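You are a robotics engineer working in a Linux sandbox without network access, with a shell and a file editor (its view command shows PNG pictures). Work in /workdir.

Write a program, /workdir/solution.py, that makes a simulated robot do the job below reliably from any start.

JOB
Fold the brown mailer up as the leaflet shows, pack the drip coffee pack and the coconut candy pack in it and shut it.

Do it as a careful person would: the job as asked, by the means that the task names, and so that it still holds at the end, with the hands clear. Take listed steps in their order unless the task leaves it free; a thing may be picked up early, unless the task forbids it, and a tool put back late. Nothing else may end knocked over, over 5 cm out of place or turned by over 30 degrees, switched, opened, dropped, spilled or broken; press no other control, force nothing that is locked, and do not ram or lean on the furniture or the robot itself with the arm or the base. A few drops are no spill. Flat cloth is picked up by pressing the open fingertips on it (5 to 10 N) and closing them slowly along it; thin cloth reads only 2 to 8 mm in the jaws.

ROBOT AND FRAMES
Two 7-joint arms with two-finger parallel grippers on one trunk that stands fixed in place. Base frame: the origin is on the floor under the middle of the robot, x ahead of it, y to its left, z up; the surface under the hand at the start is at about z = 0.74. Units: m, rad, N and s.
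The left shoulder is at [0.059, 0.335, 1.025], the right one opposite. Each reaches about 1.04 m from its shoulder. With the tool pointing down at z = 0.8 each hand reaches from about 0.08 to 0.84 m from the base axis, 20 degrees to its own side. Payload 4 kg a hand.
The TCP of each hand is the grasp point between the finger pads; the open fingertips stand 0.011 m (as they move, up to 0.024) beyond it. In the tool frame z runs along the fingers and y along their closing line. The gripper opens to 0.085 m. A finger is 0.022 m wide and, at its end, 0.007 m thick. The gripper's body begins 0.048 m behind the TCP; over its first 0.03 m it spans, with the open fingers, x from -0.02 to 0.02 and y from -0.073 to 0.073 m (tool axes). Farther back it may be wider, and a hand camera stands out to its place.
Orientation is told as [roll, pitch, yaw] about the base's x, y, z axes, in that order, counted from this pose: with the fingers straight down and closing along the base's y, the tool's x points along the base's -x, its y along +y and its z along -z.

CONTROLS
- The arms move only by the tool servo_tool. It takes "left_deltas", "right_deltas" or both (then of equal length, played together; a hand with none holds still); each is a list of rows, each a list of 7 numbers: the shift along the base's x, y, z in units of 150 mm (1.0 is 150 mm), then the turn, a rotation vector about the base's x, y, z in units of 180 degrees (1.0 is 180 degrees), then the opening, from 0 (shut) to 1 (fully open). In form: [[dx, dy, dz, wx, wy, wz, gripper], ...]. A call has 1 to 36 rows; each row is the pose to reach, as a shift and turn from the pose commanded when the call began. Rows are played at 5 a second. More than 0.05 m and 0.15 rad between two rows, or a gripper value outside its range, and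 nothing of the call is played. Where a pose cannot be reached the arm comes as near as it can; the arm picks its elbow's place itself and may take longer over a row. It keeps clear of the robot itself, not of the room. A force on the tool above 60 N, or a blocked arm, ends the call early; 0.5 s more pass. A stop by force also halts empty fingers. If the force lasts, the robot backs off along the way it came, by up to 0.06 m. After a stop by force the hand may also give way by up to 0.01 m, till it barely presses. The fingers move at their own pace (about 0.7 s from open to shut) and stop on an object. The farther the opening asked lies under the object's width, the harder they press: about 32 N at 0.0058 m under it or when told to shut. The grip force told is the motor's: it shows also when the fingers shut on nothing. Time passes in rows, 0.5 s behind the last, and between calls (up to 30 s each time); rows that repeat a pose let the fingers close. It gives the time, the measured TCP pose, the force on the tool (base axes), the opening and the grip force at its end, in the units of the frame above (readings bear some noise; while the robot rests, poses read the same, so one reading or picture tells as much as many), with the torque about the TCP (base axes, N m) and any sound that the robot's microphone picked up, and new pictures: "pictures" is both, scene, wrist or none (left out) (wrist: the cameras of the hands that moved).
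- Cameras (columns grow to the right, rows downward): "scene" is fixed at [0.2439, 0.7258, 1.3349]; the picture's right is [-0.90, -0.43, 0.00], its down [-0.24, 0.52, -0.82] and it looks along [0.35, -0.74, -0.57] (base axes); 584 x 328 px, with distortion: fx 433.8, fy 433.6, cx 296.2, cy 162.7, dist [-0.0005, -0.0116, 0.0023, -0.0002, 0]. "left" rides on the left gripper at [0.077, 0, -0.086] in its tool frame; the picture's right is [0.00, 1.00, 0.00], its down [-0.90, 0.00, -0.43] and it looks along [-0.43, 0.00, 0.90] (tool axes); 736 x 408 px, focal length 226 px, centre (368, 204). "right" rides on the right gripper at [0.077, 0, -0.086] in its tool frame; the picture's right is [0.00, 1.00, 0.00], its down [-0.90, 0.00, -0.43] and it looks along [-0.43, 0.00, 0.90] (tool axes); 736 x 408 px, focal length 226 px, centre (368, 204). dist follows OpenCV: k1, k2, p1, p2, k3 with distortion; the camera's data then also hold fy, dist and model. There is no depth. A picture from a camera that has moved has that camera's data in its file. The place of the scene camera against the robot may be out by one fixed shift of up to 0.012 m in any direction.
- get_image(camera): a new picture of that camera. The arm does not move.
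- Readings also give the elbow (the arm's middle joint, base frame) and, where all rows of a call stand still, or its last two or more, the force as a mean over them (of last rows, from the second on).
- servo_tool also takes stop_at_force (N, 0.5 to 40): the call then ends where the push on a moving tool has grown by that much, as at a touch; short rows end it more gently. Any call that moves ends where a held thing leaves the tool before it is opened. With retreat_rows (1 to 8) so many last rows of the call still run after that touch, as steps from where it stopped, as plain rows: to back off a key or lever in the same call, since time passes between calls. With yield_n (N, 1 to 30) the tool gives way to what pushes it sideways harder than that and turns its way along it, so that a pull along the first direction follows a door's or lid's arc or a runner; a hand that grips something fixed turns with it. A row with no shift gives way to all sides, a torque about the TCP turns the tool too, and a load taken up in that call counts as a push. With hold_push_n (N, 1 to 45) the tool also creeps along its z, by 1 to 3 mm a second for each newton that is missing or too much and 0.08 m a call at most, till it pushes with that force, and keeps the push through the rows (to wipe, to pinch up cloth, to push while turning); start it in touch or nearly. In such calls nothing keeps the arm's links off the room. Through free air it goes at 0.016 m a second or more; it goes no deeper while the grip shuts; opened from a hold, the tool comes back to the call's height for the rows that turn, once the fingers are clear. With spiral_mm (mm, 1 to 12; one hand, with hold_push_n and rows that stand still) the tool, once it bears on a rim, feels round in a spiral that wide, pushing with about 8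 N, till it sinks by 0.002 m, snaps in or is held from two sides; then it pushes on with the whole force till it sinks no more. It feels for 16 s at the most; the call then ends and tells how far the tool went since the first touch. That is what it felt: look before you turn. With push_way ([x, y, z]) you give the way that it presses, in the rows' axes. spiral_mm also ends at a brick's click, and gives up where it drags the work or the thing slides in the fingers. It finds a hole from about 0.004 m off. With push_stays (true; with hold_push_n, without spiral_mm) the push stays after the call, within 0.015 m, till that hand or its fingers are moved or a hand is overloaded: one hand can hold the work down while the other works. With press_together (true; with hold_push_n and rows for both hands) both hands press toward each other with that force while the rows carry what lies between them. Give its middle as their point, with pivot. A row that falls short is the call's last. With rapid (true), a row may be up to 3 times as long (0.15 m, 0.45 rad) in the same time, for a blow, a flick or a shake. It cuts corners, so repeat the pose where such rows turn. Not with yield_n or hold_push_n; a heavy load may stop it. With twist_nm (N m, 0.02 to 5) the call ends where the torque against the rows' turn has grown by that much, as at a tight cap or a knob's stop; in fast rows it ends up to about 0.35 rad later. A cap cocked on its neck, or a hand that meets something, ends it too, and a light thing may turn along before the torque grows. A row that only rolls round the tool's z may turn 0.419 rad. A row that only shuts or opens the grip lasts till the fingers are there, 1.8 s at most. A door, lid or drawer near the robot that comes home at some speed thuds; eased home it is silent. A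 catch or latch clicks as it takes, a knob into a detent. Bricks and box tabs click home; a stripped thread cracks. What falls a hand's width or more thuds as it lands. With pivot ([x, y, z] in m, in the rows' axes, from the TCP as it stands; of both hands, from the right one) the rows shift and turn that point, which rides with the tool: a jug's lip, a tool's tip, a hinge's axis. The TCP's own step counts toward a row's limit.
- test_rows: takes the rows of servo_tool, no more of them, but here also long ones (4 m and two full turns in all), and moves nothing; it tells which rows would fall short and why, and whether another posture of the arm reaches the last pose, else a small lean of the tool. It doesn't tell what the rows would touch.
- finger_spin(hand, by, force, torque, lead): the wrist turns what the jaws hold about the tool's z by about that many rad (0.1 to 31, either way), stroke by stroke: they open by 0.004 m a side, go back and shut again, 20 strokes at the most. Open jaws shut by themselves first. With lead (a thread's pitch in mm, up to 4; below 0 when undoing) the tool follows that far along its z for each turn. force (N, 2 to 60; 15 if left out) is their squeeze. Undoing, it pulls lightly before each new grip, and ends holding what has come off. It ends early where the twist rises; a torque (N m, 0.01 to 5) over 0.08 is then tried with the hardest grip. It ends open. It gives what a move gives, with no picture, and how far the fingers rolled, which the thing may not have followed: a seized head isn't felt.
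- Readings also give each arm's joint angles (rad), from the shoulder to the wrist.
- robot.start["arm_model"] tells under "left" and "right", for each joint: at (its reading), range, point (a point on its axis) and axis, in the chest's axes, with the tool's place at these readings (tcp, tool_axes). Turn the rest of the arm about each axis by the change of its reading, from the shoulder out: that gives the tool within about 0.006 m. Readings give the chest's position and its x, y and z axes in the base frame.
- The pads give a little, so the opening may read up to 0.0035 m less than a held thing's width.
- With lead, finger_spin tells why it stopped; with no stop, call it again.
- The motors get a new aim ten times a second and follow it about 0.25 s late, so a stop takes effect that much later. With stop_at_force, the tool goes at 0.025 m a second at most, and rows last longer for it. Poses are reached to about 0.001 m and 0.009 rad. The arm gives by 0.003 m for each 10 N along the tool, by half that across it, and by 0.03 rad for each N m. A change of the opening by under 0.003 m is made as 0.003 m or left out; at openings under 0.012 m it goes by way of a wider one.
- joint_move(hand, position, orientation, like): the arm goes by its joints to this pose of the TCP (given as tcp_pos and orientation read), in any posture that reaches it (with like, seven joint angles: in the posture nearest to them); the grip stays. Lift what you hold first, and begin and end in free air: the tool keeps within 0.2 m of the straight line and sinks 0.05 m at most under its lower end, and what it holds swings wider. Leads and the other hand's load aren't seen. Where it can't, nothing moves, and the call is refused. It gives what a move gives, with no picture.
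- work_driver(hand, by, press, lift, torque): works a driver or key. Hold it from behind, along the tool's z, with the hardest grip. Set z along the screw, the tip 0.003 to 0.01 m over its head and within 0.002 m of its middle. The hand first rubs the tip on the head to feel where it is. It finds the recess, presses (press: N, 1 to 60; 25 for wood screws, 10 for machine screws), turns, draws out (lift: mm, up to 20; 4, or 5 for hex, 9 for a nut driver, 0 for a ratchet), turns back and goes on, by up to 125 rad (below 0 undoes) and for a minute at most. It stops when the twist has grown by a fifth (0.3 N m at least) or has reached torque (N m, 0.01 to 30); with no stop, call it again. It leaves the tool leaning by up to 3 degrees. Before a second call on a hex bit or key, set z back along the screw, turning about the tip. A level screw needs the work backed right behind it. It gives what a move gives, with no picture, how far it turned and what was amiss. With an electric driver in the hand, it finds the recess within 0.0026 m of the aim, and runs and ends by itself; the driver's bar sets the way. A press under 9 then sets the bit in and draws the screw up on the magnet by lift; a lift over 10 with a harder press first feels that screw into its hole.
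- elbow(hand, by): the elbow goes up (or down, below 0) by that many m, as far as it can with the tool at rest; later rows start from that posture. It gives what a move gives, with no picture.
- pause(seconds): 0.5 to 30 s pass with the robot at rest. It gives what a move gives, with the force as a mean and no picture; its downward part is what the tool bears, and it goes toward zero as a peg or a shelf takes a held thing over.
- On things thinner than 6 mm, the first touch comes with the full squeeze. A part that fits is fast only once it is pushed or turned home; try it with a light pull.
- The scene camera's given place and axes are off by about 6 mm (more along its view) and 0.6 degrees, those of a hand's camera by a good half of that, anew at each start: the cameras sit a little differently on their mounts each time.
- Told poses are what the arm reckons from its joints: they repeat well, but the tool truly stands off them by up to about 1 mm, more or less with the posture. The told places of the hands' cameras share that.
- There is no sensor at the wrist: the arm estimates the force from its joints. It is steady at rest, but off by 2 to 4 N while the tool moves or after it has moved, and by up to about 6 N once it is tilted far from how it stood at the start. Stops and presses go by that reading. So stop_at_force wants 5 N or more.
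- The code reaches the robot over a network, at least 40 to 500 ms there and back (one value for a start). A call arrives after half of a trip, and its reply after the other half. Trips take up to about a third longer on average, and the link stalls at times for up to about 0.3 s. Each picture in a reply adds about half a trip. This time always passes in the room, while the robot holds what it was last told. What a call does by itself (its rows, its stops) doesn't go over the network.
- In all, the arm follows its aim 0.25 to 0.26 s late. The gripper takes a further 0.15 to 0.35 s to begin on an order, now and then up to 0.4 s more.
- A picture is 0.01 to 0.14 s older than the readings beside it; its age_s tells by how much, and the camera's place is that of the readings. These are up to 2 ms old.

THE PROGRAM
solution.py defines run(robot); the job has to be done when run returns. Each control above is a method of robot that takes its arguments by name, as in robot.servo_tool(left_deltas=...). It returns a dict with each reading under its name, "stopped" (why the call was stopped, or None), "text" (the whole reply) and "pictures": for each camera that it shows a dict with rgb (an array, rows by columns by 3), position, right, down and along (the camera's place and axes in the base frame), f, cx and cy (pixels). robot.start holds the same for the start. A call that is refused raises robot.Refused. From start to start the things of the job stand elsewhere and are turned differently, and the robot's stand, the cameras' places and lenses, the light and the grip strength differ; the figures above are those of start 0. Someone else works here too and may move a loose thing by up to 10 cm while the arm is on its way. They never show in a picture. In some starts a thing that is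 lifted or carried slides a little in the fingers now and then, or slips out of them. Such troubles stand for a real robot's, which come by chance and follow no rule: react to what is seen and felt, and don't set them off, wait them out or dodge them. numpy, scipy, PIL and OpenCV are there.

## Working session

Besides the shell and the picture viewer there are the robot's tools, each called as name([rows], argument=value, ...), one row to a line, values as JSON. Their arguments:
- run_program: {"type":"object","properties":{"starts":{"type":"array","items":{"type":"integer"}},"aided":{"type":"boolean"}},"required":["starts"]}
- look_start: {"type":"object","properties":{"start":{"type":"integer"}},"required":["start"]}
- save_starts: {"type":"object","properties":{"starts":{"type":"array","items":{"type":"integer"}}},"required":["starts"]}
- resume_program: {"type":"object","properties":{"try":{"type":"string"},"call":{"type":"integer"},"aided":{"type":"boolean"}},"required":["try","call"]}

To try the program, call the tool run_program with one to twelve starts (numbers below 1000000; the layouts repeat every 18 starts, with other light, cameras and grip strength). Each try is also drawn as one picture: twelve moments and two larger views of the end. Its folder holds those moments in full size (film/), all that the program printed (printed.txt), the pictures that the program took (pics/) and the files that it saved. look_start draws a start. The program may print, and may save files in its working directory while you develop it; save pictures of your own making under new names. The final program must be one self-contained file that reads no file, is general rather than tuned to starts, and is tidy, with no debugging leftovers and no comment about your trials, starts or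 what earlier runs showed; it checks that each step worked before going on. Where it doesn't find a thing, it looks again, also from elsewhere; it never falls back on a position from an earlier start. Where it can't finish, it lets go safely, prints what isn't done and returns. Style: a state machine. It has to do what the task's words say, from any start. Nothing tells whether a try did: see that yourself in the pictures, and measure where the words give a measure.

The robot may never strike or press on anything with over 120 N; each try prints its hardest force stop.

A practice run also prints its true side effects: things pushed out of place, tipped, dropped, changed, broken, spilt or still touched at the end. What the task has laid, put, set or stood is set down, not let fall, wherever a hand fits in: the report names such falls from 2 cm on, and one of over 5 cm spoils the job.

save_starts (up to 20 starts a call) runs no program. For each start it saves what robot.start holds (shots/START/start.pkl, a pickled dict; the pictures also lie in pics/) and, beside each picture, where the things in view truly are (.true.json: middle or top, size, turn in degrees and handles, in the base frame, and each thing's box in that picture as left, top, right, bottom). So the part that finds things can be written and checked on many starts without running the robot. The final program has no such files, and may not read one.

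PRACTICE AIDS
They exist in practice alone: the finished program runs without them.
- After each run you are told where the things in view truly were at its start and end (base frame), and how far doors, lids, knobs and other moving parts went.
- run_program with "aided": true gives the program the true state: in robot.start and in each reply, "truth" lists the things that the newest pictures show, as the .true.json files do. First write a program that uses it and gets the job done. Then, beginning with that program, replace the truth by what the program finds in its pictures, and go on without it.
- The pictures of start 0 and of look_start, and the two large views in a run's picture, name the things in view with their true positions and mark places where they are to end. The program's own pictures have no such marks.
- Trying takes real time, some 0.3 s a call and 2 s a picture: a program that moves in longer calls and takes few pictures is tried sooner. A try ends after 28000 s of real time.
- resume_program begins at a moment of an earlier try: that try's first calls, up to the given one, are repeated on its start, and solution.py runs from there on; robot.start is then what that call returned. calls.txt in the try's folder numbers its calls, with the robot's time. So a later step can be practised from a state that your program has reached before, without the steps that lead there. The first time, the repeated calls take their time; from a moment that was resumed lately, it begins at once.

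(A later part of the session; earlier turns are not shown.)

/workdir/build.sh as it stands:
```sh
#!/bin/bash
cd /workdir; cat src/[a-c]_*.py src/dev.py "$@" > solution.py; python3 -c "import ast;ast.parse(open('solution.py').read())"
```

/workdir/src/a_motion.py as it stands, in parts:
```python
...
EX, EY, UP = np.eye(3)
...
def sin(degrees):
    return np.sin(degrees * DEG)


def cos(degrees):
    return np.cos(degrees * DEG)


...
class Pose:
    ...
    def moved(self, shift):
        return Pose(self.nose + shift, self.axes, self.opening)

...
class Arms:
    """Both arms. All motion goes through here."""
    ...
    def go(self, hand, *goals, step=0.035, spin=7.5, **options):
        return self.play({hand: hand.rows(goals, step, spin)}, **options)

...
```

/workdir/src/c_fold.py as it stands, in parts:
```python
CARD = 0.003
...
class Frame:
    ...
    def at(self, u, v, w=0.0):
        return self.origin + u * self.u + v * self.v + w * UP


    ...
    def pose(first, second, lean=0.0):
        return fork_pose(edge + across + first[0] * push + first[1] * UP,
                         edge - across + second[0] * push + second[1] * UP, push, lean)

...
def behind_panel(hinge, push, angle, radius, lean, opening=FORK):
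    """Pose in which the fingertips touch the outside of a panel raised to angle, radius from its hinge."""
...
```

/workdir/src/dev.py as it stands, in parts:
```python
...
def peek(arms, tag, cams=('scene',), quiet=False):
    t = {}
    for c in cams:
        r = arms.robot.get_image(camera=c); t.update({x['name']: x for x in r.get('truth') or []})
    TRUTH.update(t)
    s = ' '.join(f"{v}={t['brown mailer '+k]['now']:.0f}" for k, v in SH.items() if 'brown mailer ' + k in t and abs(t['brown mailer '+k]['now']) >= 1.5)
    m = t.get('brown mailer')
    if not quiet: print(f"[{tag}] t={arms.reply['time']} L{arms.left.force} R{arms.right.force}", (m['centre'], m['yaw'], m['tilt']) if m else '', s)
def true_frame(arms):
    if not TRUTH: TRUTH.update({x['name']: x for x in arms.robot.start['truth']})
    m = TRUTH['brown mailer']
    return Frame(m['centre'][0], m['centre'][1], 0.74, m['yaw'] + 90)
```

```bash
cd /workdir && cat src/a_motion.py
```

```text
import numpy as np
import cv2
from scipy.spatial.transform import Rotation

DEG = np.pi / 180
EX, EY, UP = np.eye(3)
TOOL_DOWN = np.diag([-1.0, 1.0, -1.0])
NOSE = 0.024          # shut fingertips beyond the TCP
STROKE = 0.085        # widest opening
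PAD_WIDTH = 0.022
PAD_THICK = 0.007


class Trouble(Exception):
    """A step did not come off."""


def vec(*a):
    return np.array(a, float)


def unit(v):
    return v / np.linalg.norm(v)


def turn(axis, degrees):
    return Rotation.from_rotvec(np.asarray(axis, float) * degrees * DEG).as_matrix()


def wrap(degrees):
    return (degrees + 180) % 360 - 180


def sin(degrees):
    return np.sin(degrees * DEG)


def cos(degrees):
    return np.cos(degrees * DEG)


def tool_axes(lean, yaw):
    """Tool axes for a wrist that leans toward lean[:2] (degrees) and a roll of yaw."""
    return turn([-lean[1], lean[0], 0], 1) @ turn(UP, yaw) @ TOOL_DOWN


def lean_and_yaw(axes):
    back = -axes[:, 2]
    flat = np.hypot(back[0], back[1])
    lean = back[:2] * np.arctan2(flat, back[2]) / DEG / max(flat, 1e-9)
    rest = turn([-lean[1], lean[0], 0], -1) @ axes @ TOOL_DOWN
    return lean, np.arctan2(rest[1, 0], rest[0, 0]) / DEG


def tip_reach(opening):
    """How far the fingertips stand beyond the TCP at this opening."""
    return np.sqrt(0.0575 ** 2 - (opening / 2 - 0.0056) ** 2) - 0.033


def tip_corners(opening):
    """Corners of the fingertips in the tool frame, from the nose."""
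    half = opening / 2 + PAD_THICK
    return np.array([[x * PAD_WIDTH / 2, y * half, tip_reach(opening) - NOSE]
                     for x in (-1, 1) for y in (-1, 1)])


class Pose:
    """Where the nose (the middle of the shut fingertips) is, the tool's axes and the opening."""

    def __init__(self, nose, axes, opening):
        self.nose, self.axes, self.opening = np.array(nose, float), axes, opening

    @property
    def tcp(self):
        return self.nose - NOSE * self.axes[:, 2]

    def moved(self, shift):
        return Pose(self.nose + shift, self.axes, self.opening)

    def opened(self, opening):
        return Pose(self.nose, self.axes, opening)


def touching(point, axes, opening, *ways):
    """Pose in which the fingertips reach just up to point along each of the (square) ways."""
    corners = tip_corners(opening) @ axes.T
    middle = corners.mean(0)
    nose = point - middle
    for way in ways:
        nose = nose - way * ((corners - middle) @ way).max()
    return Pose(nose, axes, opening)


class Hand:
    """One arm: its commanded pose, and the cutting of ways into rows."""

    def __init__(self, name, reading):
        self.name = name
        self.side = 1 if name == "left" else -1
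        self.read(reading)
        self.pose = self.measured
        self.yaw = self.yaw_of(self.pose.axes) + (360 * self.side if self.joints[6] < -1 else 0)

    def read(self, reading):
        get = lambda key: np.array(reading[f"{self.name}_{key}"], float)
        axes = Rotation.from_euler("xyz", get("orientation")).as_matrix() @ TOOL_DOWN
        self.measured = Pose(get("tcp_pos") + NOSE * axes[:, 2], axes, min(float(get("opening")), STROKE))
        self.force, self.joints = get("wrist_force"), get("joint angles")

    def yaw_of(self, axes):
        """The roll, counted so that the last joint never has to pass its end."""
        return self.side * ((self.side * lean_and_yaw(axes)[1] + 40) % 360 - 40)

    def axes(self, forward, outward, yaw):
        """Tool axes from a lean and a roll that are told for the left hand and mirrored for the right."""
        return tool_axes((forward, self.side * outward), self.side * yaw)

    def adopt(self, share=1.0):
        """Take the measured pose for the commanded one."""
        old, new = self.pose, self.measured
        twist = Rotation.from_matrix(new.axes @ old.axes.T).as_rotvec()
        self.pose = Pose(old.nose + share * (new.nose - old.nose), turn(twist, share / DEG) @ old.axes, old.opening)
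        self.yaw += wrap(lean_and_yaw(self.pose.axes)[1] - self.yaw)

    def rows(self, goals, step=0.035, spin=7.5):
        """Poses, one a row, that lead through the goals."""
        rows, pose, yaw = [], self.pose, self.yaw
        for goal in goals:
            lean0, lean1 = lean_and_yaw(pose.axes)[0], lean_and_yaw(goal.axes)[0]
            same = np.allclose(goal.axes, pose.axes, atol=0.02)
            yaw1 = yaw + wrap(lean_and_yaw(goal.axes)[1] - yaw) if same else self.yaw_of(goal.axes)
            swing = np.hypot(np.linalg.norm(lean1 - lean0), yaw1 - yaw)
            count = int(np.ceil(max(np.linalg.norm(goal.nose - pose.nose) / step, swing / spin, 1) - 1e-6))
            for t in np.arange(1, count + 1) / count:
                axes = tool_axes(lean0 + t * (lean1 - lean0), yaw + t * (yaw1 - yaw))
                rows.append(Pose(pose.nose + t * (goal.nose - pose.nose), axes, goal.opening))
            pose, yaw = goal, yaw1
        return rows

    def deltas(self, rows):
        start = self.pose
        return [[*map(float, (row.tcp - start.tcp) / 0.15),
                 *map(float, Rotation.from_matrix(row.axes @ start.axes.T).as_rotvec() / np.pi),
                 float(np.clip(row.opening / STROKE, 0, 1))] for row in rows]

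    def advance(self, rows):
        for row in rows:
            self.yaw += wrap(lean_and_yaw(row.axes)[1] - self.yaw)
        self.pose = rows[-1]


class Arms:
    """Both arms. All motion goes through here."""

    def __init__(self, robot):
        self.robot = robot
        self.reply = robot.start
        self.left, self.right = Hand("left", robot.start), Hand("right", robot.start)

    def on(self, side):
        return self.left if side > 0 else self.right

    def other(self, hand):
        return self.on(-hand.side)

    def play(self, plan, loaded=False, **options):
        """Play rows for one or both hands. True if a touch that was asked for ended them."""
        length = max(map(len, plan.values()))
        plan = {hand: rows + rows[-1:] * (length - len(rows)) for hand, rows in plan.items()}
        piece = int(np.ceil(length / np.ceil(length / 36)))
        for first in range(0, length, piece):
            part = {hand: rows[first:first + piece] for hand, rows in plan.items()}
            deltas = {f"{hand.name}_deltas": hand.deltas(rows) for hand, rows in part.items()}
            self.reply = self.robot.servo_tool(**deltas, **options)
            short = [f"{key}: {text}" for key, text in self.reply.items() if "out of reach" in key]
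            stopped = self.reply["stopped"]
            for hand in (self.left, self.right):
                hand.read(self.reply)
            for hand, rows in part.items():
                if short or stopped:
                    nearest = np.argmin([np.abs(row.axes - hand.measured.axes).sum() for row in rows])
                    rows = rows[:nearest + 1]
                hand.advance(rows)
                off = np.linalg.norm(hand.measured.nose - hand.pose.nose)
                if short or stopped or "hold_push_n" in options:
                    hand.adopt()
                elif not loaded:
                    hand.adopt(1.0 if off > 0.0015 else 0.4)
            if stopped and "stop_at_force" in options and "as was asked" in stopped:
                return True
            if short or stopped:
                raise Trouble(stopped or short[0])
        return False

    def go(self, hand, *goals, step=0.035, spin=7.5, **options):
        return self.play({hand: hand.rows(goals, step, spin)}, **options)

    def go_both(self, ways, step=0.035, **options):
        return self.play({hand: hand.rows(goals, step) for hand, goals in ways.items()}, **options)

    def feel(self, hand, way, distance, force=5):
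        """Move along way until the hand touches something."""
        return self.go(hand, hand.pose.moved(way * distance), step=0.0015, stop_at_force=force)
```

```bash
cd /workdir && cat src/c_fold.py src/dev.py t1.py
```

```text
CARD = 0.003
FORK = 0.05           # opening at which the two fingers push a panel side by side


class Frame:
    """Place of the mailer: the middle of its floor on the table, u toward the lid, v to the left of u."""

    def __init__(self, x, y, z, heading):
        self.origin, self.heading = vec(x, y, z), heading
        self.u, self.v = vec(cos(heading), sin(heading), 0), vec(-sin(heading), cos(heading), 0)

    def at(self, u, v, w=0.0):
        return self.origin + u * self.u + v * self.v + w * UP


def fork_axes(push, lean):
    """Fingers side by side across push, the camera behind them, the wrist leaning back."""
    x = -push * cos(lean) - UP * sin(lean)
    z = push * sin(lean) - UP * cos(lean)
    return np.column_stack([x, np.cross(z, x), z])


def fork_pose(first, second, push, lean, opening=FORK):
    """Pose that puts the leading edges of the two fingertips at these points."""
    level = fork_axes(push, lean)
    y = unit(first - second) * np.sign((first - second) @ level[:, 1])
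    z = unit(level[:, 2] - y * (y @ level[:, 2]))
    axes = np.column_stack([np.cross(y, z), y, z])
    return Pose((first + second) / 2 - axes @ vec(-PAD_WIDTH / 2, 0, tip_reach(opening) - NOSE), axes, opening)


def press_down(arms, hand, force):
    """Set the fingers down on the card and keep them pressing there."""
    if not arms.feel(hand, -UP, 0.022):
        raise Trouble("the holding hand found nothing to press on")
    # A pressing arm slides away from its shoulder unless it is drawn in a little.
    inward = unit(vec(0.06, 0.335 * hand.side, 0) - hand.pose.nose * vec(1, 1, 0))
    goal = hand.pose.moved(inward * 5e-5 * force)
    arms.play({hand: [goal] * 4}, hold_push_n=force, push_way=[0, 0, -1], push_stays=True)


def lift_edge(arms, hand, edge, push, length, squeeze):
    """Get the fork under the free edge of a panel that lies flat.

    One fingertip raises the edge a little by friction, the other takes it over on its flat side,
    and both then lean back so that the edge rests on them. Returns the place of the hinge.
    """
    across = np.cross(UP, push) * (FORK + PAD_THICK) / 2
    clear = 0.004

    def pose(first, second, lean=0.0):
        return fork_pose(edge + across + first[0] * push + first[1] * UP,
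                         edge - across + second[0] * push + second[1] * UP, push, lean)

    ready = pose((-0.006, 0.005), (-0.006 - clear, 0.005))
    arms.go(hand, ready.moved(0.04 * UP), ready, step=0.02)
    if not arms.feel(hand, -UP, 0.012):
        raise Trouble("no table beside the edge")
    ready = ready.moved(UP * (hand.pose.nose[2] + 0.0003 - ready.nose[2]))
    arms.go(hand, ready, loaded=True)
    if not arms.feel(hand, push, 0.014, force=6):
        raise Trouble("the edge is not where it was seen")
    edge = edge + (hand.pose.nose - ready.nose) @ push * push - 0.006 * push
    edge = edge + UP * (ready.nose[2] - pose((0, 0), (-clear, 0)).nose[2])
    DBG(arms, "edge", edge)

    def inward(height):
        return length - np.sqrt(length ** 2 - height ** 2) + squeeze

    rise = 0.008
    rows = [pose((inward(0), 0), (-clear, 0))] * 2
    rows += [pose((inward(h), h), (-clear, 0.0005)) for h in rise * vec(0.3, 0.65, 1, 1)]
    rows += [pose((inward(rise), rise), (s, 0.0005)) for s in (0, inward(rise), inward(rise))]
    rows += [pose((-0.002, rise), (inward(rise), 0.0005))]
    rows += [pose((-0.002, rise), (inward(rise + h), h)) for h in rise * vec(0.5, 1)]
    for height, lean in zip(np.linspace(2 * rise, 0.036, 8), np.linspace(0, 45, 8)):
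        tip = (inward(height) + rise * sin(lean), height - rise * cos(lean))
        rows.append(pose(tip, tip, lean))
    arms.play({hand: rows}, loaded=True)
    return edge + length * push + CARD / 2 * UP


def behind_panel(hinge, push, angle, radius, lean, opening=FORK):
    """Pose in which the fingertips touch the outside of a panel raised to angle, radius from its hinge."""
    along = -push * cos(angle) + UP * sin(angle)
    inward = push * sin(angle) + UP * cos(angle)
    axes = fork_axes(push, lean)
    corners = tip_corners(opening) @ axes.T
    reach = corners @ inward
    share = np.exp((reach - reach.max()) / 0.0015)
    nose = hinge + along * (radius - (corners @ along) @ share / share.sum()) - inward * (reach.max() + CARD / 2)
    return Pose(nose, axes, opening)


SH = {'left inner wall':'Li','left wall top':'Lt','left outer wall':'Lo','right inner wall':'Ri','right wall top':'Rt','right outer wall':'Ro','left front ear':'Lfe','left back ear':'Lbe','right front ear':'Rfe','right back ear':'Rbe','front wall':'F','back wall':'B','lid':'lid','left lid wing':'Lw','right lid wing':'Rw','tuck flap':'T'}
TRUTH = {}
np.set_printoptions(precision=4, suppress=True)
def DBG(arms, tag, *a):
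    print(f"  [{tag}]", *a, 'L', arms.left.force, 'R', arms.right.force)
def peek(arms, tag, cams=('scene',), quiet=False):
    t = {}
    for c in cams:
        r = arms.robot.get_image(camera=c); t.update({x['name']: x for x in r.get('truth') or []})
    TRUTH.update(t)
    s = ' '.join(f"{v}={t['brown mailer '+k]['now']:.0f}" for k, v in SH.items() if 'brown mailer ' + k in t and abs(t['brown mailer '+k]['now']) >= 1.5)
    m = t.get('brown mailer')
    if not quiet: print(f"[{tag}] t={arms.reply['time']} L{arms.left.force} R{arms.right.force}", (m['centre'], m['yaw'], m['tilt']) if m else '', s)
def true_frame(arms):
    if not TRUTH: TRUTH.update({x['name']: x for x in arms.robot.start['truth']})
    m = TRUTH['brown mailer']
    return Frame(m['centre'][0], m['centre'][1], 0.74, m['yaw'] + 90)
def run(robot):
    arms = Arms(robot); box = true_frame(arms); P, H = arms.left, arms.right
    push = -box.u
    hold = touching(box.at(-0.035, 0, CARD + 0.008), fork_axes(-push, 40), 0.07, -UP)
    above = Pose(box.at(0.32, 0, 0.1), fork_axes(push, 0), FORK)
    arms.go_both({H: [Pose(hold.nose + 0.2*UP+0.1*push, fork_axes(-push, 0), .07), hold.moved(0.06 * UP), hold], P: [above.moved(0.1*UP), above]})
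    press_down(arms, H, 25); print(H.joints, P.joints)
    hinge = lift_edge(arms, P, box.at(0.300, 0), push, 0.2385, 0.002); peek(arms, 'lifted'); print(P.joints)
    hinge = box.at(0.0615, 0, CARD / 2)
    way = [behind_panel(hinge, push, a, r, 45) for a, r in ((12, .225), (20, .22), (30, .215), (45, .205), (60, .19), (72, .16), (80, .11), (88, .05))]
    arms.go(P, *way[:4], step=0.02, loaded=True); peek(arms, '45')
    arms.go(P, *way[4:], step=0.02, loaded=True); peek(arms, '88'); print(P.joints)
    arc = lambda *A: [behind_panel(hinge, push, a, 0.045, 45) for a in A]
    arms.go(P, *arc(100, 110, 120, 130), step=0.01, loaded=True); peek(arms, '130')
    out = H.pose.moved(0.01*UP); arms.go(H, out, out.moved(0.15*push+0.03*UP)); peek(arms, 'unheld')
    arms.go(P, *arc(140, 150, 160), step=0.01, loaded=True); peek(arms, '160')
    arms.go(P, *arc(170, 178), step=0.01, stop_at_force=20); peek(arms, '178')
    arms.go(P, *arc(160, 140, 120, 100, 80, 70), step=0.01); peek(arms, 'rel')
```

View /workdir/start0/pics/000_scene.png

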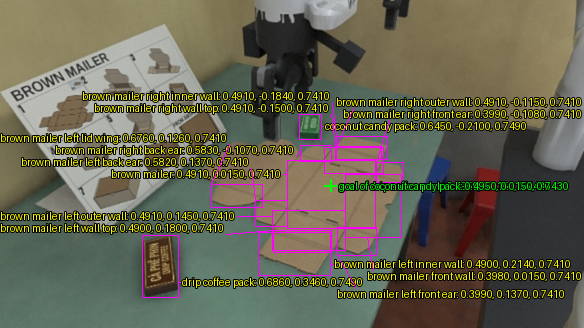

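```bash
cd /workdir && ls v runs runs/013_start14 runs/013_start14/pics runs/013_start14/film; cat runs/013_start14/printed.txt; cat runs/013_start14/calls.txt; cat shots/14/pics/000_scene.true.json | head -c 3500
```

```text
runs:
002_start0
003_start0
004_start0
005_start0
006_start0
007_start0
008_start0
009_start0
010_start0
011_start0
012_start0
013_start14

runs/013_start14:
calls.txt
film
film.png
pics
printed.txt
solution.py

runs/013_start14/film:
00_0s.png
01_5s.png
02_11s.png
03_16s.png
04_21s.png
05_29s.png
06_29s.png
07_29s.png
08_32s.png
09_36s.png
10_39s.png
11_42s.png

runs/013_start14/pics:
000_left.json
000_left.png
000_right.json
000_right.png
000_scene.json
000_scene.png
015_scene.json
015_scene.png
017_scene.json
017_scene.png
019_scene.json
019_scene.png
021_scene.json
021_scene.png

v:
all_left0.png
all_left1.png
all_right0.png
all_right1.png
all_scene0.png
all_scene1.png
leaf.png
m.png
orth.png
r0.png
s0.png
[-0.035  0.991 -0.33   1.665 -0.909  0.532 -0.983] [ 0.002  0.71  -0.028  1.436  0.021  0.997 -1.515]
  [edge] [0.5962 0.3    0.7398] L [ 1.4  0.4 -0.5] R [-2.3 -2.3 25.1]
[lifted] t=28.8 L[-0.4  0.  -0.8] R[-2.1 -1.3 24.9] ([0.571, 0.0, 0.741], -5.0, 0) B=5 lid=5
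[-0.565  1.15  -0.449  1.264 -0.346  1.133 -0.97 ]
[45] t=31.9 L[-0.2  1.2  0.5] R[-1.9 -1.  24.6] ([0.571, 0.0, 0.742], -5.0, 0) B=35 lid=14 T=4
[88] t=36.0 L[-0.9  7.2 12.3] R[-1.7 -1.  24.3] ([0.571, 0.0, 0.741], -5.0, 0) B=22 lid=137 Lw=-3 Rw=-3
[-0.248  1.035 -0.517  1.501 -0.503  0.777 -1.14 ]
[130] t=39.0 L[-2.7 14.9 27.1] R[-2.1 -3.8 25.7] ([0.571, 0.0, 0.741], -5.0, 0) B=35 lid=142 Lw=-13 Rw=-13 T=-18
Traceback (most recent call last):
  File "solution.py", line 331, in run
    out = H.pose.moved(0.01*UP); arms.go(H, out, out.moved(0.15*push+0.03*UP)); peek(arms, 'unheld')
                                 ~~~~~~~^^^^^^^^^^^^^^^^^^^^^^^^^^^^^^^^^^^^^^
  File "solution.py", line 196, in go
    return self.play({hand: hand.rows(goals, step, spin)}, **options)
           ~~~~~~~~~^^^^^^^^^^^^^^^^^^^^^^^^^^^^^^^^^^^^^^^^^^^^^^^^^
  File "solution.py", line 192, in play
    raise Trouble(stopped or short[0])
<run_path>.Trouble: stopped in row 4 (right hand): the held thing left the tool; the commanded pose is now the measured one
1 5.4 s servo_tool
2 10.7 s servo_tool
3 13.6 s servo_tool
4 15.9 s servo_tool
5 17.9 s servo_tool
6 20.4 s servo_tool
7 21.4 s servo_tool
8 23.8 s servo_tool
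9 28.8 s servo_tool
10 29.2 s get_image
11 31.9 s servo_tool
12 32.3 s get_image
13 36.0 s servo_tool
14 36.4 s get_image
15 39.0 s servo_tool
16 39.4 s get_image
17 41.8 s servo_tool
{"time_s": 0.0, "things": [{"name": "brown mailer", "centre": [0.57, 0.0, 0.741], "size": [0.196, 0.123, 0.003], "yaw": -5.0, "tilt": 0, "foot_top_z": [0.74, 0.743], "box": [242, 187, 317, 222]}, {"name": "drip coffee pack", "centre": [0.733, 0.417, 0.749], "size": [0.115, 0.052, 0.019], "yaw": 97.0, "tilt": 0, "foot_top_z": [0.74, 0.759], "box": [305, 104, 327, 126]}, {"name": "brown mailer inside", "top": [0.571, 0.004, 0.743], "size": [0.152, 0.096], "yaw": -5.0}, {"name": "coconut candy pack", "centre": [0.597, -0.249, 0.749], "size": [0.1, 0.05, 0.018], "yaw": -33.0, "tilt": 0, "foot_top_z": [0.74, 0.758], "box": [275, 264, 326, 305]}, {"name": "brown mailer tuck flap", "centre": [0.595, 0.271, 0.741], "handles": [[0.597, 0.291, 0.741]], "moves": "turns", "axis": [1.0, -0.09, 0.0], "pivot": [0.593, 0.243, 0.741], "now": -0.0, "shut_open": [90.0, 0.0], "box": [257, 137, 307, 148]}, {"name": "brown mailer left lid wing", "centre": [0.477, 0.195, 0.741], "handles": [[0.456, 0.209, 0.741]], "moves": "turns", "axis": [0.09, 1.0, 0.0], "pivot": [0.501, 0.19, 0.741], "now": 0.0, "shut_open": [90.0, 0.0], "box": [237, 149, 255, 173]}, {"name": "brown mailer lid", "centre": [0.587, 0.183, 0.741], "moves": "turns", "axis": [1.0, -0.09, 0.0], "pivot": [0.582, 0.124, 0.741], "now": -0.0, "shut_open": [90.0, 0.0], "box": [252, 147, 309, 173]}, {"name": "brown mailer right lid wing", "centre": [0.697, 0.174, 0.741], "handles": [[0.721, 0.185, 0.741]], "moves": "turns", "axis": [-0.09, -1.0, 0.0], "pivot": [0.674, 0.174, 0.741], "now": 0.0, "shut_open": [90.0, 0.0], "box": [308, 149, 326, 172]}, {"name":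 "brown mailer back wall", "centre": [0.579, 0.093, 0.741], "moves": "turns", "axis": [1.0, -0.09, 0.0], "pivot": [0.576, 0.061, 0.741], "now": -0.0, "shut_open": [90.0, 0.0], "box": [248, 172, 314, 188]}, {"name": "brown mailer left back ear", "centre": [0.457, 0.102, 0.741], "handles": [[0.435, 0.1, 0.741]], "moves": "turns", "axis": [0.09, 1.0, 0.0], "pivot": [0.485, 0.102, 0.741], "now": 0.0, "shut_open": [90.0, 0.0], "box": [229, 173, 250, 187]}, {"name": "brown mailer left front ear", "centre": [0.44, -0.08, 0.741], "handles": [[0.419, -0.074, 0.741]], "moves": "turns", "axis": [0.09, 1.0, 0.0], "pivot": [0.467, -0.085, 0.741], "now": -0.0, "shut_open": [90.0, 0.0], "box": [219, 222, 244, 241]}, {"name": "brown mailer front wall", "centre": [0.562, -0.093, 0.741], "moves": "turns", "axis": [-1.0, 0.09, 0.0], "pivot": [0.565, -0.062, 0.741], "now": 0.0, "shut_open": [90.0, 0.0], "box": [241, 220, 318, 241]}, {"name": "brown mailer right back ear", "centre": [0.701, 0.08, 0.741], "handles": [[0.722, 0.074, 0.741]], "moves": "turns", "axis": [-0.09, -1.0, 0.0], "pivot": [0.674, 0.084, 0.741], "now": 0.0, "shut_open": [90.0, 0.0], "box": [312, 173, 333, 187]}, {"name": "brown mailer left outer wall", "centre": [0.441, 0.012, 0.741], "moves": "turns", "axis": [0.09, 1.0, 0.0], "pivot": [0.473, 0.009, 0.741], "now": -0.0, "shut_open": [90.0, 0.0], "box": [218, 187, 247, 222]}, {"name": "brown mailer left wall top", "centre": [0.406, 0.015, 0.741], "moves": "turns", "axis": [0.09, 1.0, 0.0], "pivot": [0.41, 0.015, 0.741], "now": 0.0, "shut_open": [90.0, 0.0], "box": [216, 188, 225, 221]}, {"name": "brown mailer left inner wall", "centre": [0.372, 0.018, 0.741], "handles": [[0.349, 0.02, 0.741]], "moves": "turns", "axis": [0.09, 1.0, 0.0], "pivot": [0.403, 0.015, 0.741], "now":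 0.0, "shut_open": [90.0, 0.0], "box": [193, 188, 222, 221]}]}
```

View /workdir/v/leaf.png

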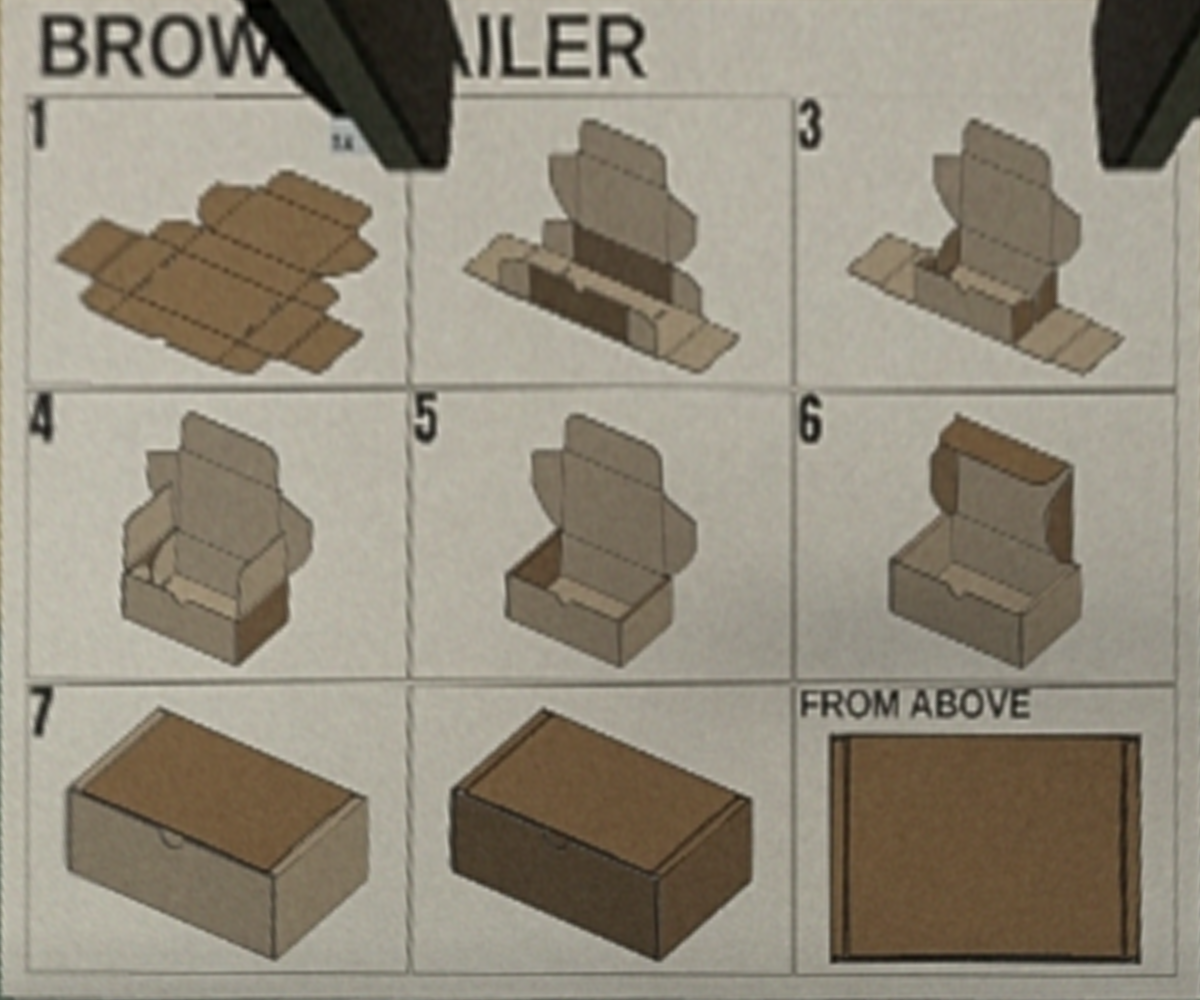

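View /workdir/runs/013_start14/film.png

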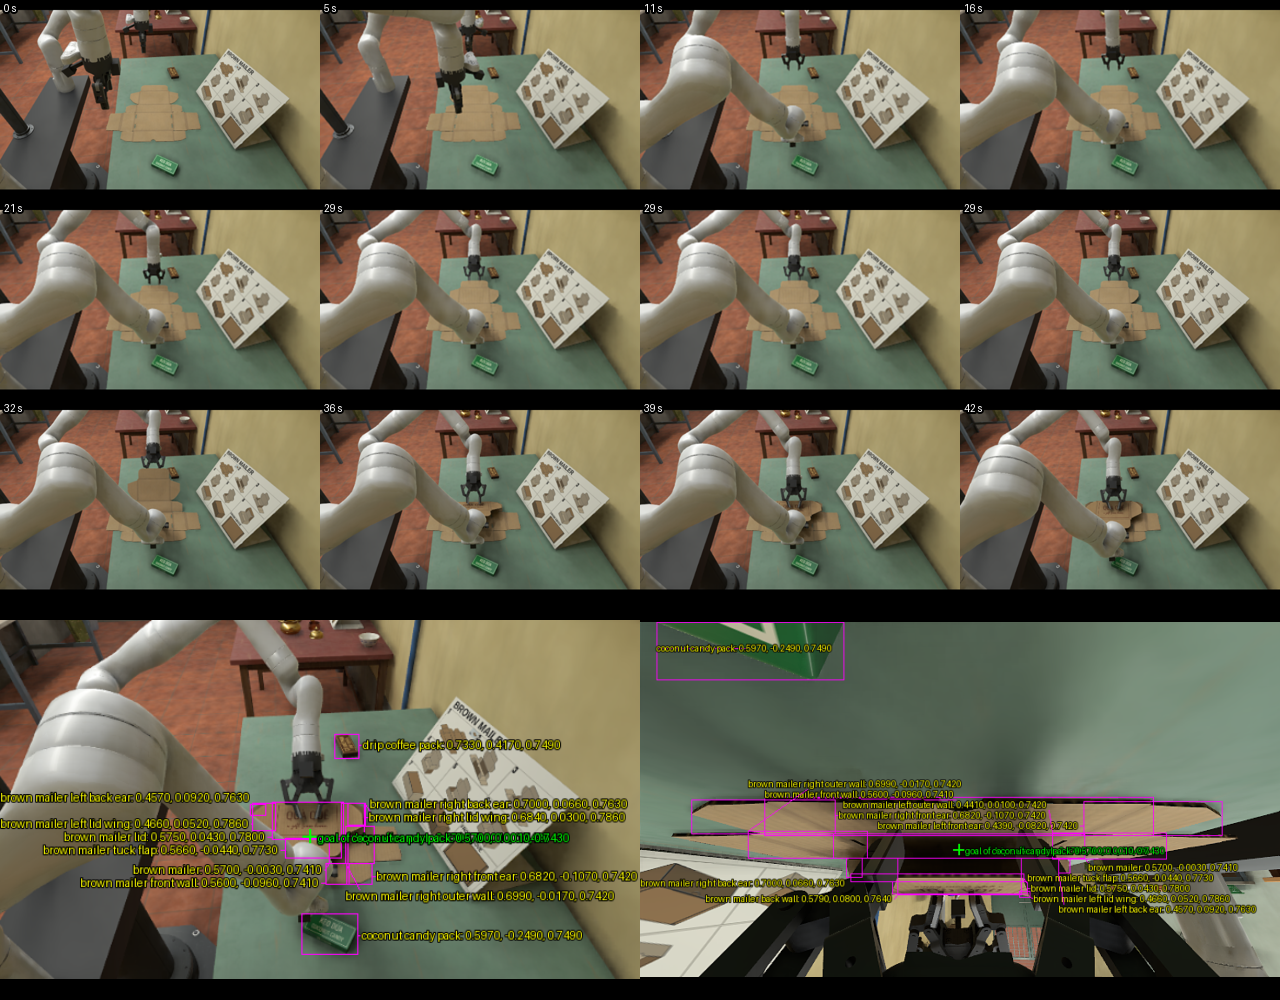

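```bash
cd /workdir && cat > t1.py <<'EOF'
def run(robot):
    arms = Arms(robot); peek(arms, 'start'); box = true_frame(arms); P, H = arms.left, arms.right
    push = -box.u
    hinge = box.at(0.0615, 0, CARD / 2)
    way = [behind_panel(hinge, push, a, r, 50) for a, r in ((12, .225), (20, .2), (26, .15), (30, .10), (33, .06), (38, .042))]
    arms.go(P, *way[:4], step=0.02, loaded=True); peek(arms, 'a')
    arms.go(P, *way[4:], step=0.02, loaded=True); peek(arms, 'b'); print(P.joints)
    arc = lambda *A: [behind_panel(hinge, push, a, 0.045, min(50, max(10, 170 - a))) for a in A]
    arms.go(P, *arc(45, 55, 65, 75, 90), step=0.01, loaded=True); peek(arms, '90')
    arms.go(P, *arc(100, 110, 120, 130), step=0.01, loaded=True); peek(arms, '130')
    out = H.pose.moved(0.01*UP); arms.go(H, out, out.moved(0.15*push+0.03*UP)); peek(arms, 'unheld')
    arms.go(P, *arc(140, 150, 160), step=0.01, loaded=True); peek(arms, '160')
    arms.go(P, *arc(170, 178), step=0.01, stop_at_force=20); peek(arms, '178')
    arms.go(P, *arc(160, 140, 120, 100, 80, 70), step=0.01); peek(arms, 'rel')
EOF
./build.sh t1.py
```

```text
(no output)
```

resume_program(try="013_start14", call=9, aided=true)

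```text
start 14: the program crashed; ended at 43 s after 10 calls; force stops 0; side effects: gift box back is still touched; gift box flap is still touched; picture: runs/014_start14/film.png
truly, at the start (base frame, m): brown mailer middle [0.57, 0.0, 0.741], turned -5.0 degrees; drip coffee pack middle [0.733, 0.417, 0.749], turned 97.0 degrees; brown mailer inside top [0.571, 0.004, 0.743], turned -5.0 degrees; coconut candy pack middle [0.597, -0.249, 0.749], turned -33.0 degrees; brown mailer tuck flap middle [0.595, 0.271, 0.741], turned to -0.0 degrees (shut 90.0, open 0.0); brown mailer left lid wing middle [0.477, 0.195, 0.741], turned to 0.0 degrees (shut 90.0, open 0.0); brown mailer lid middle [0.587, 0.183, 0.741], turned to -0.0 degrees (shut 90.0, open 0.0); brown mailer right lid wing middle [0.697, 0.174, 0.741], turned to 0.0 degrees (shut 90.0, open 0.0); brown mailer back wall middle [0.579, 0.093, 0.741], turned to -0.0 degrees (shut 90.0, open 0.0); brown mailer left back ear middle [0.457, 0.102, 0.741], turned to 0.0 degrees (shut 90.0, open 0.0); brown mailer left front ear middle [0.44, -0.08, 0.741], turned to -0.0 degrees (shut 90.0, open 0.0); brown mailer front wall middle [0.562, -0.093, 0.741], turned to 0.0 degrees (shut 90.0, open 0.0); brown mailer right back ear middle [0.701, 0.08, 0.741], turned to 0.0 degrees (shut 90.0, open 0.0); brown mailer left outer wall middle [0.441, 0.012, 0.741], turned to -0.0 degrees (shut 90.0, open 0.0); brown mailer left wall top middle [0.406, 0.015, 0.741], turned to 0.0 degrees (shut 90.0, open 0.0); brown mailer left inner wall middle [0.372, 0.018, 0.741], turned to 0.0 degrees (shut 90.0, open 0.0)
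truly, at the end (base frame, m): brown mailer middle [0.55, -0.239, 0.742], turned -5.0 degrees; drip coffee pack middle [0.733, 0.417, 0.749], turned 97.0 degrees; brown mailer inside top [0.55, -0.235, 0.743], turned -5.0 degrees; coconut candy pack middle [0.587, -0.392, 0.749], turned -5.0 degrees; brown mailer back wall middle [0.557, -0.146, 0.741], turned to -0.0 degrees (shut 90.0, open 0.0); brown mailer tuck flap middle [0.572, 0.025, 0.784], turned to 18.9 degrees (shut 90.0, open 0.0); brown mailer lid middle [0.565, -0.057, 0.755], turned to 13.2 degrees (shut 90.0, open 0.0); brown mailer left back ear middle [0.435, -0.138, 0.742], turned to 1.0 degrees (shut 90.0, open 0.0); brown mailer right back ear middle [0.679, -0.158, 0.742], turned to 1.0 degrees (shut 90.0, open 0.0); brown mailer left lid wing middle [0.455, -0.047, 0.755], turned to 0.0 degrees (shut 90.0, open 0.0); brown mailer right lid wing middle [0.675, -0.065, 0.755], turned to -0.0 degrees (shut 90.0, open 0.0); brown mailer left outer wall middle [0.42, -0.229, 0.742], turned to 0.0 degrees (shut 90.0, open 0.0); brown mailer right outer wall middle [0.679, -0.25, 0.742], turned to 0.0 degrees (shut 90.0, open 0.0); brown mailer left wall top middle [0.385, -0.226, 0.742], turned to -0.1 degrees (shut 90.0, open 0.0); brown mailer right wall top middle [0.714, -0.253, 0.742], turned to 0.0 degrees (shut 90.0, open 0.0); brown mailer front wall middle [0.542, -0.332, 0.742], turned to 0.0 degrees (shut 90.0, open 0.0)
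truly, parts that move: brown mailer tuck flap turns from 90 (shut) to 0 (open) degrees: -0 at the start, -0 to 39.7 on the way, 18.9 at the end; brown mailer left lid wing turns from 90 (shut) to 0 (open) degrees: 0 at the start, 0 to 0 on the way, 0 at the end; brown mailer lid turns from 90 (shut) to 0 (open) degrees: -0 at the start, -0 to 23.3 on the way, 13.2 at the end; brown mailer right lid wing turns from 90 (shut) to 0 (open) degrees: 0 at the start, 0 to 0 on the way, -0 at the end; brown mailer back wall turns from 90 (shut) to 0 (open) degrees: -0 at the start, -0 to 5.4 on the way, -0 at the end; brown mailer left back ear turns from 90 (shut) to 0 (open) degrees: 0 at the start, 0 to 1.1 on the way, 1 at the end; brown mailer left front ear turns from 90 (shut) to 0 (open) degrees: -0 at the start, -0 to -0 on the way, 0 at the end; brown mailer front wall turns from 90 (shut) to 0 (open) degrees: 0 at the start, 0 to 0.2 on the way, 0 at the end
[start] t=28.8 L[-0.4  0.  -0.8] R[-2.1 -1.3 24.9] ([0.571, 0.0, 0.741], -5.0, 0) B=5 lid=5
[a] t=32.8 L[1.4 5.8 3.7] R[-1.9  1.  14.9] ([0.564, -0.103, 0.741], -4.0, 0) lid=23 T=5
[b] t=35.2 L[ 1.4 11.   3.1] R[-0.3 -3.8  9.8] ([0.56, -0.162, 0.742], -5.0, 0) lid=16 T=4
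[-0.365  1.154 -0.555  1.471 -0.503  0.806 -1.023]
[90] t=37.8 L[ 0.3 13.5  4.8] R[-1.1 -3.4  8.5] ([0.558, -0.185, 0.742], -5.0, 0) lid=22 T=6
[130] t=40.3 L[ 4.  17.2  3.3] R[ -3.3 -12.7  15.4] ([0.557, -0.208, 0.742], -5.0, 0) lid=11 T=40
Traceback (most recent call last):
  File "solution.py", line 327, in run
    out = H.pose.moved(0.01*UP); arms.go(H, out, out.moved(0.15*push+0.03*UP)); peek(arms, 'unheld')
                                 ~~~~~~~^^^^^^^^^^^^^^^^^^^^^^^^^^^^^^^^^^^^^^
  File "solution.py", line 196, in go
    return self.play({hand: hand.rows(goals, step, spin)}, **options)
           ~~~~~~~~~^^^^^^^^^^^^^^^^^^^^^^^^^^^^^^^^^^^^^^^^^^^^^^^^^
  File "solution.py", line 192, in play
    raise Trouble(stopped or short[0])
<run_path>.Trouble: stopped in row 5 (right hand): the held thing left the tool; the commanded pose is now the measured one
```

```bash
cd /workdir && cat > t1.py <<'EOF'
def run(robot):
    arms = Arms(robot); peek(arms, 'start'); box = true_frame(arms); P, H = arms.left, arms.right
    push = -box.u
    hinge = box.at(0.0615, 0, CARD / 2)
    way = [behind_panel(hinge, push, a, r, 48) for a, r in ((12, .225), (20, .222), (30, .22), (45, .216), (58, .21))]
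    arms.go(P, *way, step=0.02, loaded=True); peek(arms, 'up')
    knee = hinge + 0.063 * (box.u * cos(38) + UP * sin(38))
    arms.go(P, *[behind_panel(knee, push, 68, s, 50) for s in (.12, .07)], step=0.02, loaded=True); peek(arms, 'slide')
    arms.go(P, *[behind_panel(knee, push, a, s, 50) for a, s in ((62, .035),)], behind_panel(hinge, push, 28, .065, 50), behind_panel(hinge, push, 32, .045, 50), step=0.015, loaded=True); peek(arms, 'in')
    print(P.joints)
    arc = lambda *A: [behind_panel(hinge, push, a, 0.045, min(50, max(10, 170 - a))) for a in A]
    arms.go(P, *arc(45, 55, 65, 75, 90), step=0.01, loaded=True); peek(arms, '90')
    arms.go(P, *arc(100, 110, 120, 130), step=0.01, loaded=True); peek(arms, '130')
    out = H.pose.moved(0.01*UP)
    try: arms.go(H, out, out.moved(0.15*push+0.03*UP))
    except Trouble as e: print(e)
    peek(arms, 'unheld')
    arms.go(P, *arc(140, 150, 160), step=0.01, loaded=True); peek(arms, '160')
    arms.go(P, *arc(170, 178), step=0.01, stop_at_force=20); peek(arms, '178')
    arms.go(P, *arc(160, 140, 120, 100, 80, 70), step=0.01); peek(arms, 'rel')
EOF
./build.sh t1.py
```

```text
(no output)
```

resume_program(try="013_start14", call=9, aided=true)

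```text
start 14: the program ran to its end; ended at 58 s after 19 calls; force stops 0; side effects: none; picture: runs/015_start14/film.png
truly, at the start (base frame, m): brown mailer middle [0.57, 0.0, 0.741], turned -5.0 degrees; drip coffee pack middle [0.733, 0.417, 0.749], turned 97.0 degrees; brown mailer inside top [0.571, 0.004, 0.743], turned -5.0 degrees; coconut candy pack middle [0.597, -0.249, 0.749], turned -33.0 degrees; brown mailer tuck flap middle [0.595, 0.271, 0.741], turned to -0.0 degrees (shut 90.0, open 0.0); brown mailer left lid wing middle [0.477, 0.195, 0.741], turned to 0.0 degrees (shut 90.0, open 0.0); brown mailer lid middle [0.587, 0.183, 0.741], turned to -0.0 degrees (shut 90.0, open 0.0); brown mailer right lid wing middle [0.697, 0.174, 0.741], turned to 0.0 degrees (shut 90.0, open 0.0); brown mailer back wall middle [0.579, 0.093, 0.741], turned to -0.0 degrees (shut 90.0, open 0.0); brown mailer left back ear middle [0.457, 0.102, 0.741], turned to 0.0 degrees (shut 90.0, open 0.0); brown mailer left front ear middle [0.44, -0.08, 0.741], turned to -0.0 degrees (shut 90.0, open 0.0); brown mailer front wall middle [0.562, -0.093, 0.741], turned to 0.0 degrees (shut 90.0, open 0.0); brown mailer right back ear middle [0.701, 0.08, 0.741], turned to 0.0 degrees (shut 90.0, open 0.0); brown mailer left outer wall middle [0.441, 0.012, 0.741], turned to -0.0 degrees (shut 90.0, open 0.0); brown mailer left wall top middle [0.406, 0.015, 0.741], turned to 0.0 degrees (shut 90.0, open 0.0); brown mailer left inner wall middle [0.372, 0.018, 0.741], turned to 0.0 degrees (shut 90.0, open 0.0)
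truly, at the end (base frame, m): brown mailer middle [0.565, -0.076, 0.741], turned -5.0 degrees; drip coffee pack middle [0.733, 0.417, 0.749], turned 97.0 degrees; brown mailer inside top [0.565, -0.072, 0.743], turned -5.0 degrees; coconut candy pack middle [0.597, -0.249, 0.749], turned -33.0 degrees; brown mailer front wall middle [0.557, -0.168, 0.742], turned to 0.2 degrees (shut 90.0, open 0.0); brown mailer back wall middle [0.571, 0.0, 0.77], turned to 62.5 degrees (shut 90.0, open 0.0); brown mailer lid middle [0.571, 0.003, 0.856], turned to 38.3 degrees (shut 90.0, open 0.0); brown mailer left front ear middle [0.436, -0.157, 0.742], turned to 0.0 degrees (shut 90.0, open 0.0); brown mailer left outer wall middle [0.435, -0.065, 0.742], turned to 0.0 degrees (shut 90.0, open 0.0); brown mailer right front ear middle [0.68, -0.177, 0.742], turned to 0.0 degrees (shut 90.0, open 0.0); brown mailer right outer wall middle [0.695, -0.086, 0.742], turned to 0.0 degrees (shut 90.0, open 0.0); brown mailer right back ear middle [0.693, -0.011, 0.768], turned to 0.0 degrees (shut 90.0, open 0.0); brown mailer left back ear middle [0.449, 0.009, 0.768], turned to 0.0 degrees (shut 90.0, open 0.0); brown mailer right lid wing middle [0.682, -0.006, 0.857], turned to -0.0 degrees (shut 90.0, open 0.0); brown mailer left lid wing middle [0.461, 0.012, 0.857], turned to -0.0 degrees (shut 90.0, open 0.0); brown mailer left wall top middle [0.401, -0.062, 0.742], turned to -0.0 degrees (shut 90.0, open 0.0)
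truly, parts that move: brown mailer tuck flap turns from 90 (shut) to 0 (open) degrees: -0 at the start, -0 to 3.7 on the way, 0.6 at the end; brown mailer left lid wing turns from 90 (shut) to 0 (open) degrees: 0 at the start, 0 to 0 on the way, -0 at the end; brown mailer lid turns from 90 (shut) to 0 (open) degrees: -0 at the start, -0 to 55 on the way, 38.3 at the end; brown mailer right lid wing turns from 90 (shut) to 0 (open) degrees: 0 at the start, 0 to 0 on the way, -0 at the end; brown mailer back wall turns from 90 (shut) to 0 (open) degrees: -0 at the start, -0 to 121.8 on the way, 62.5 at the end; brown mailer left back ear turns from 90 (shut) to 0 (open) degrees: 0 at the start, 0 to 0 on the way, 0 at the end; brown mailer left front ear turns from 90 (shut) to 0 (open) degrees: -0 at the start, -0 to -0 on the way, 0 at the end; brown mailer front wall turns from 90 (shut) to 0 (open) degrees: 0 at the start, 0 to 0.2 on the way, 0.2 at the end
[start] t=28.8 L[-0.4  0.  -0.8] R[-2.1 -1.3 24.9] ([0.571, 0.0, 0.741], -5.0, 0) B=5 lid=5
[up] t=33.3 L[-1.1 -0.3 -0.1] R[-2.  -1.3 24.8] ([0.571, 0.0, 0.742], -5.0, 0) B=49 lid=12 T=4
[slide] t=36.3 L[-0.2  0.9 -0.1] R[-2.  -1.2 24.9] ([0.571, 0.0, 0.741], -5.0, 0) B=22 lid=55
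[in] t=39.4 L[0.4 2.4 0.7] R[-2.4 -4.2 24.8] ([0.572, -0.004, 0.742], -6.0, 0) B=31 lid=35
[-0.36   1.164 -0.553  1.466 -0.497  0.812 -1.014]
[90] t=42.4 L[-0.8  5.1  1.5] R[-2.6 -4.4 24.7] ([0.572, -0.004, 0.741], -6.0, 0) B=82 lid=35
[130] t=44.8 L[0.8 4.9 4.1] R[-2.3 -4.5 24.8] ([0.572, -0.004, 0.741], -6.0, 0) B=122 lid=18
stopped in row 4 (right hand): the held thing left the tool; the commanded pose is now the measured one
[unheld] t=47.0 L[ 1.1 -1.2  1.2] R[-1.3  1.9 -0.8] ([0.568, -0.046, 0.741], -5.0, 0) B=66 lid=33
[160] t=50.5 L[ 1.5 -0.5 -1.7] R[-0.7  1.1 -0.1] ([0.566, -0.063, 0.741], -5.0, 0) B=71 lid=40
[178] t=52.9 L[ 1.1  0.8 -0.5] R[-0.7  1.1 -0.1] ([0.565, -0.076, 0.741], -5.0, 0) B=76 lid=42
[rel] t=57.2 L[-0.7 -2.7  2.6] R[-1.3  0.4  0.2] ([0.565, -0.076, 0.741], -5.0, 0) B=62 lid=38
```

```bash
cd /workdir && cat runs/015_start14/calls.txt | tr '\n' ';'
cat > t1.py <<'EOF'
def run(robot):
    arms = Arms(robot); peek(arms, 'start'); box = true_frame(arms); P, H = arms.left, arms.right
    push = -box.u
    hinge = box.at(0.0615, 0, CARD / 2)
    arc = lambda *A: [behind_panel(hinge, push, a, 0.045, min(50, max(10, 170 - a))) for a in A]
    arms.go(P, *arc(140, 150, 155), step=0.01, loaded=True); peek(arms, '155')
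    out = H.pose.moved(0.006*UP)
    for k in range(3):
        try: arms.go(H, *([out] if k == 0 else []), out.moved(0.15*push+0.03*UP)); break
        except Trouble as e: print(e)
    peek(arms, 'unheld')
    arms.go(P, *arc(160, 165), step=0.01, loaded=True); peek(arms, '165')
    print(arms.go(P, *arc(170, 180, 190), step=0.01, stop_at_force=15)); peek(arms, '178')
    arms.go(P, *arc(160, 140, 120, 100, 80, 70), step=0.01); peek(arms, 'rel')
EOF
./build.sh t1.py
```

```text
1 5.4 s servo_tool;2 10.7 s servo_tool;3 13.6 s servo_tool;4 15.9 s servo_tool;5 17.9 s servo_tool;6 20.4 s servo_tool;7 21.4 s servo_tool;8 23.8 s servo_tool;9 28.8 s servo_tool;10 29.2 s get_image;11 33.3 s servo_tool;12 33.7 s get_image;13 36.3 s servo_tool;14 36.7 s get_image;15 39.4 s servo_tool;16 39.9 s get_image;17 42.4 s servo_tool;18 42.7 s get_image;19 44.8 s servo_tool;20 45.2 s get_image;21 47.0 s servo_tool;22 47.4 s get_image;23 50.5 s servo_tool;24 50.9 s get_image;25 52.9 s servo_tool;26 53.3 s get_image;27 57.2 s servo_tool;28 57.6 s get_image;
```

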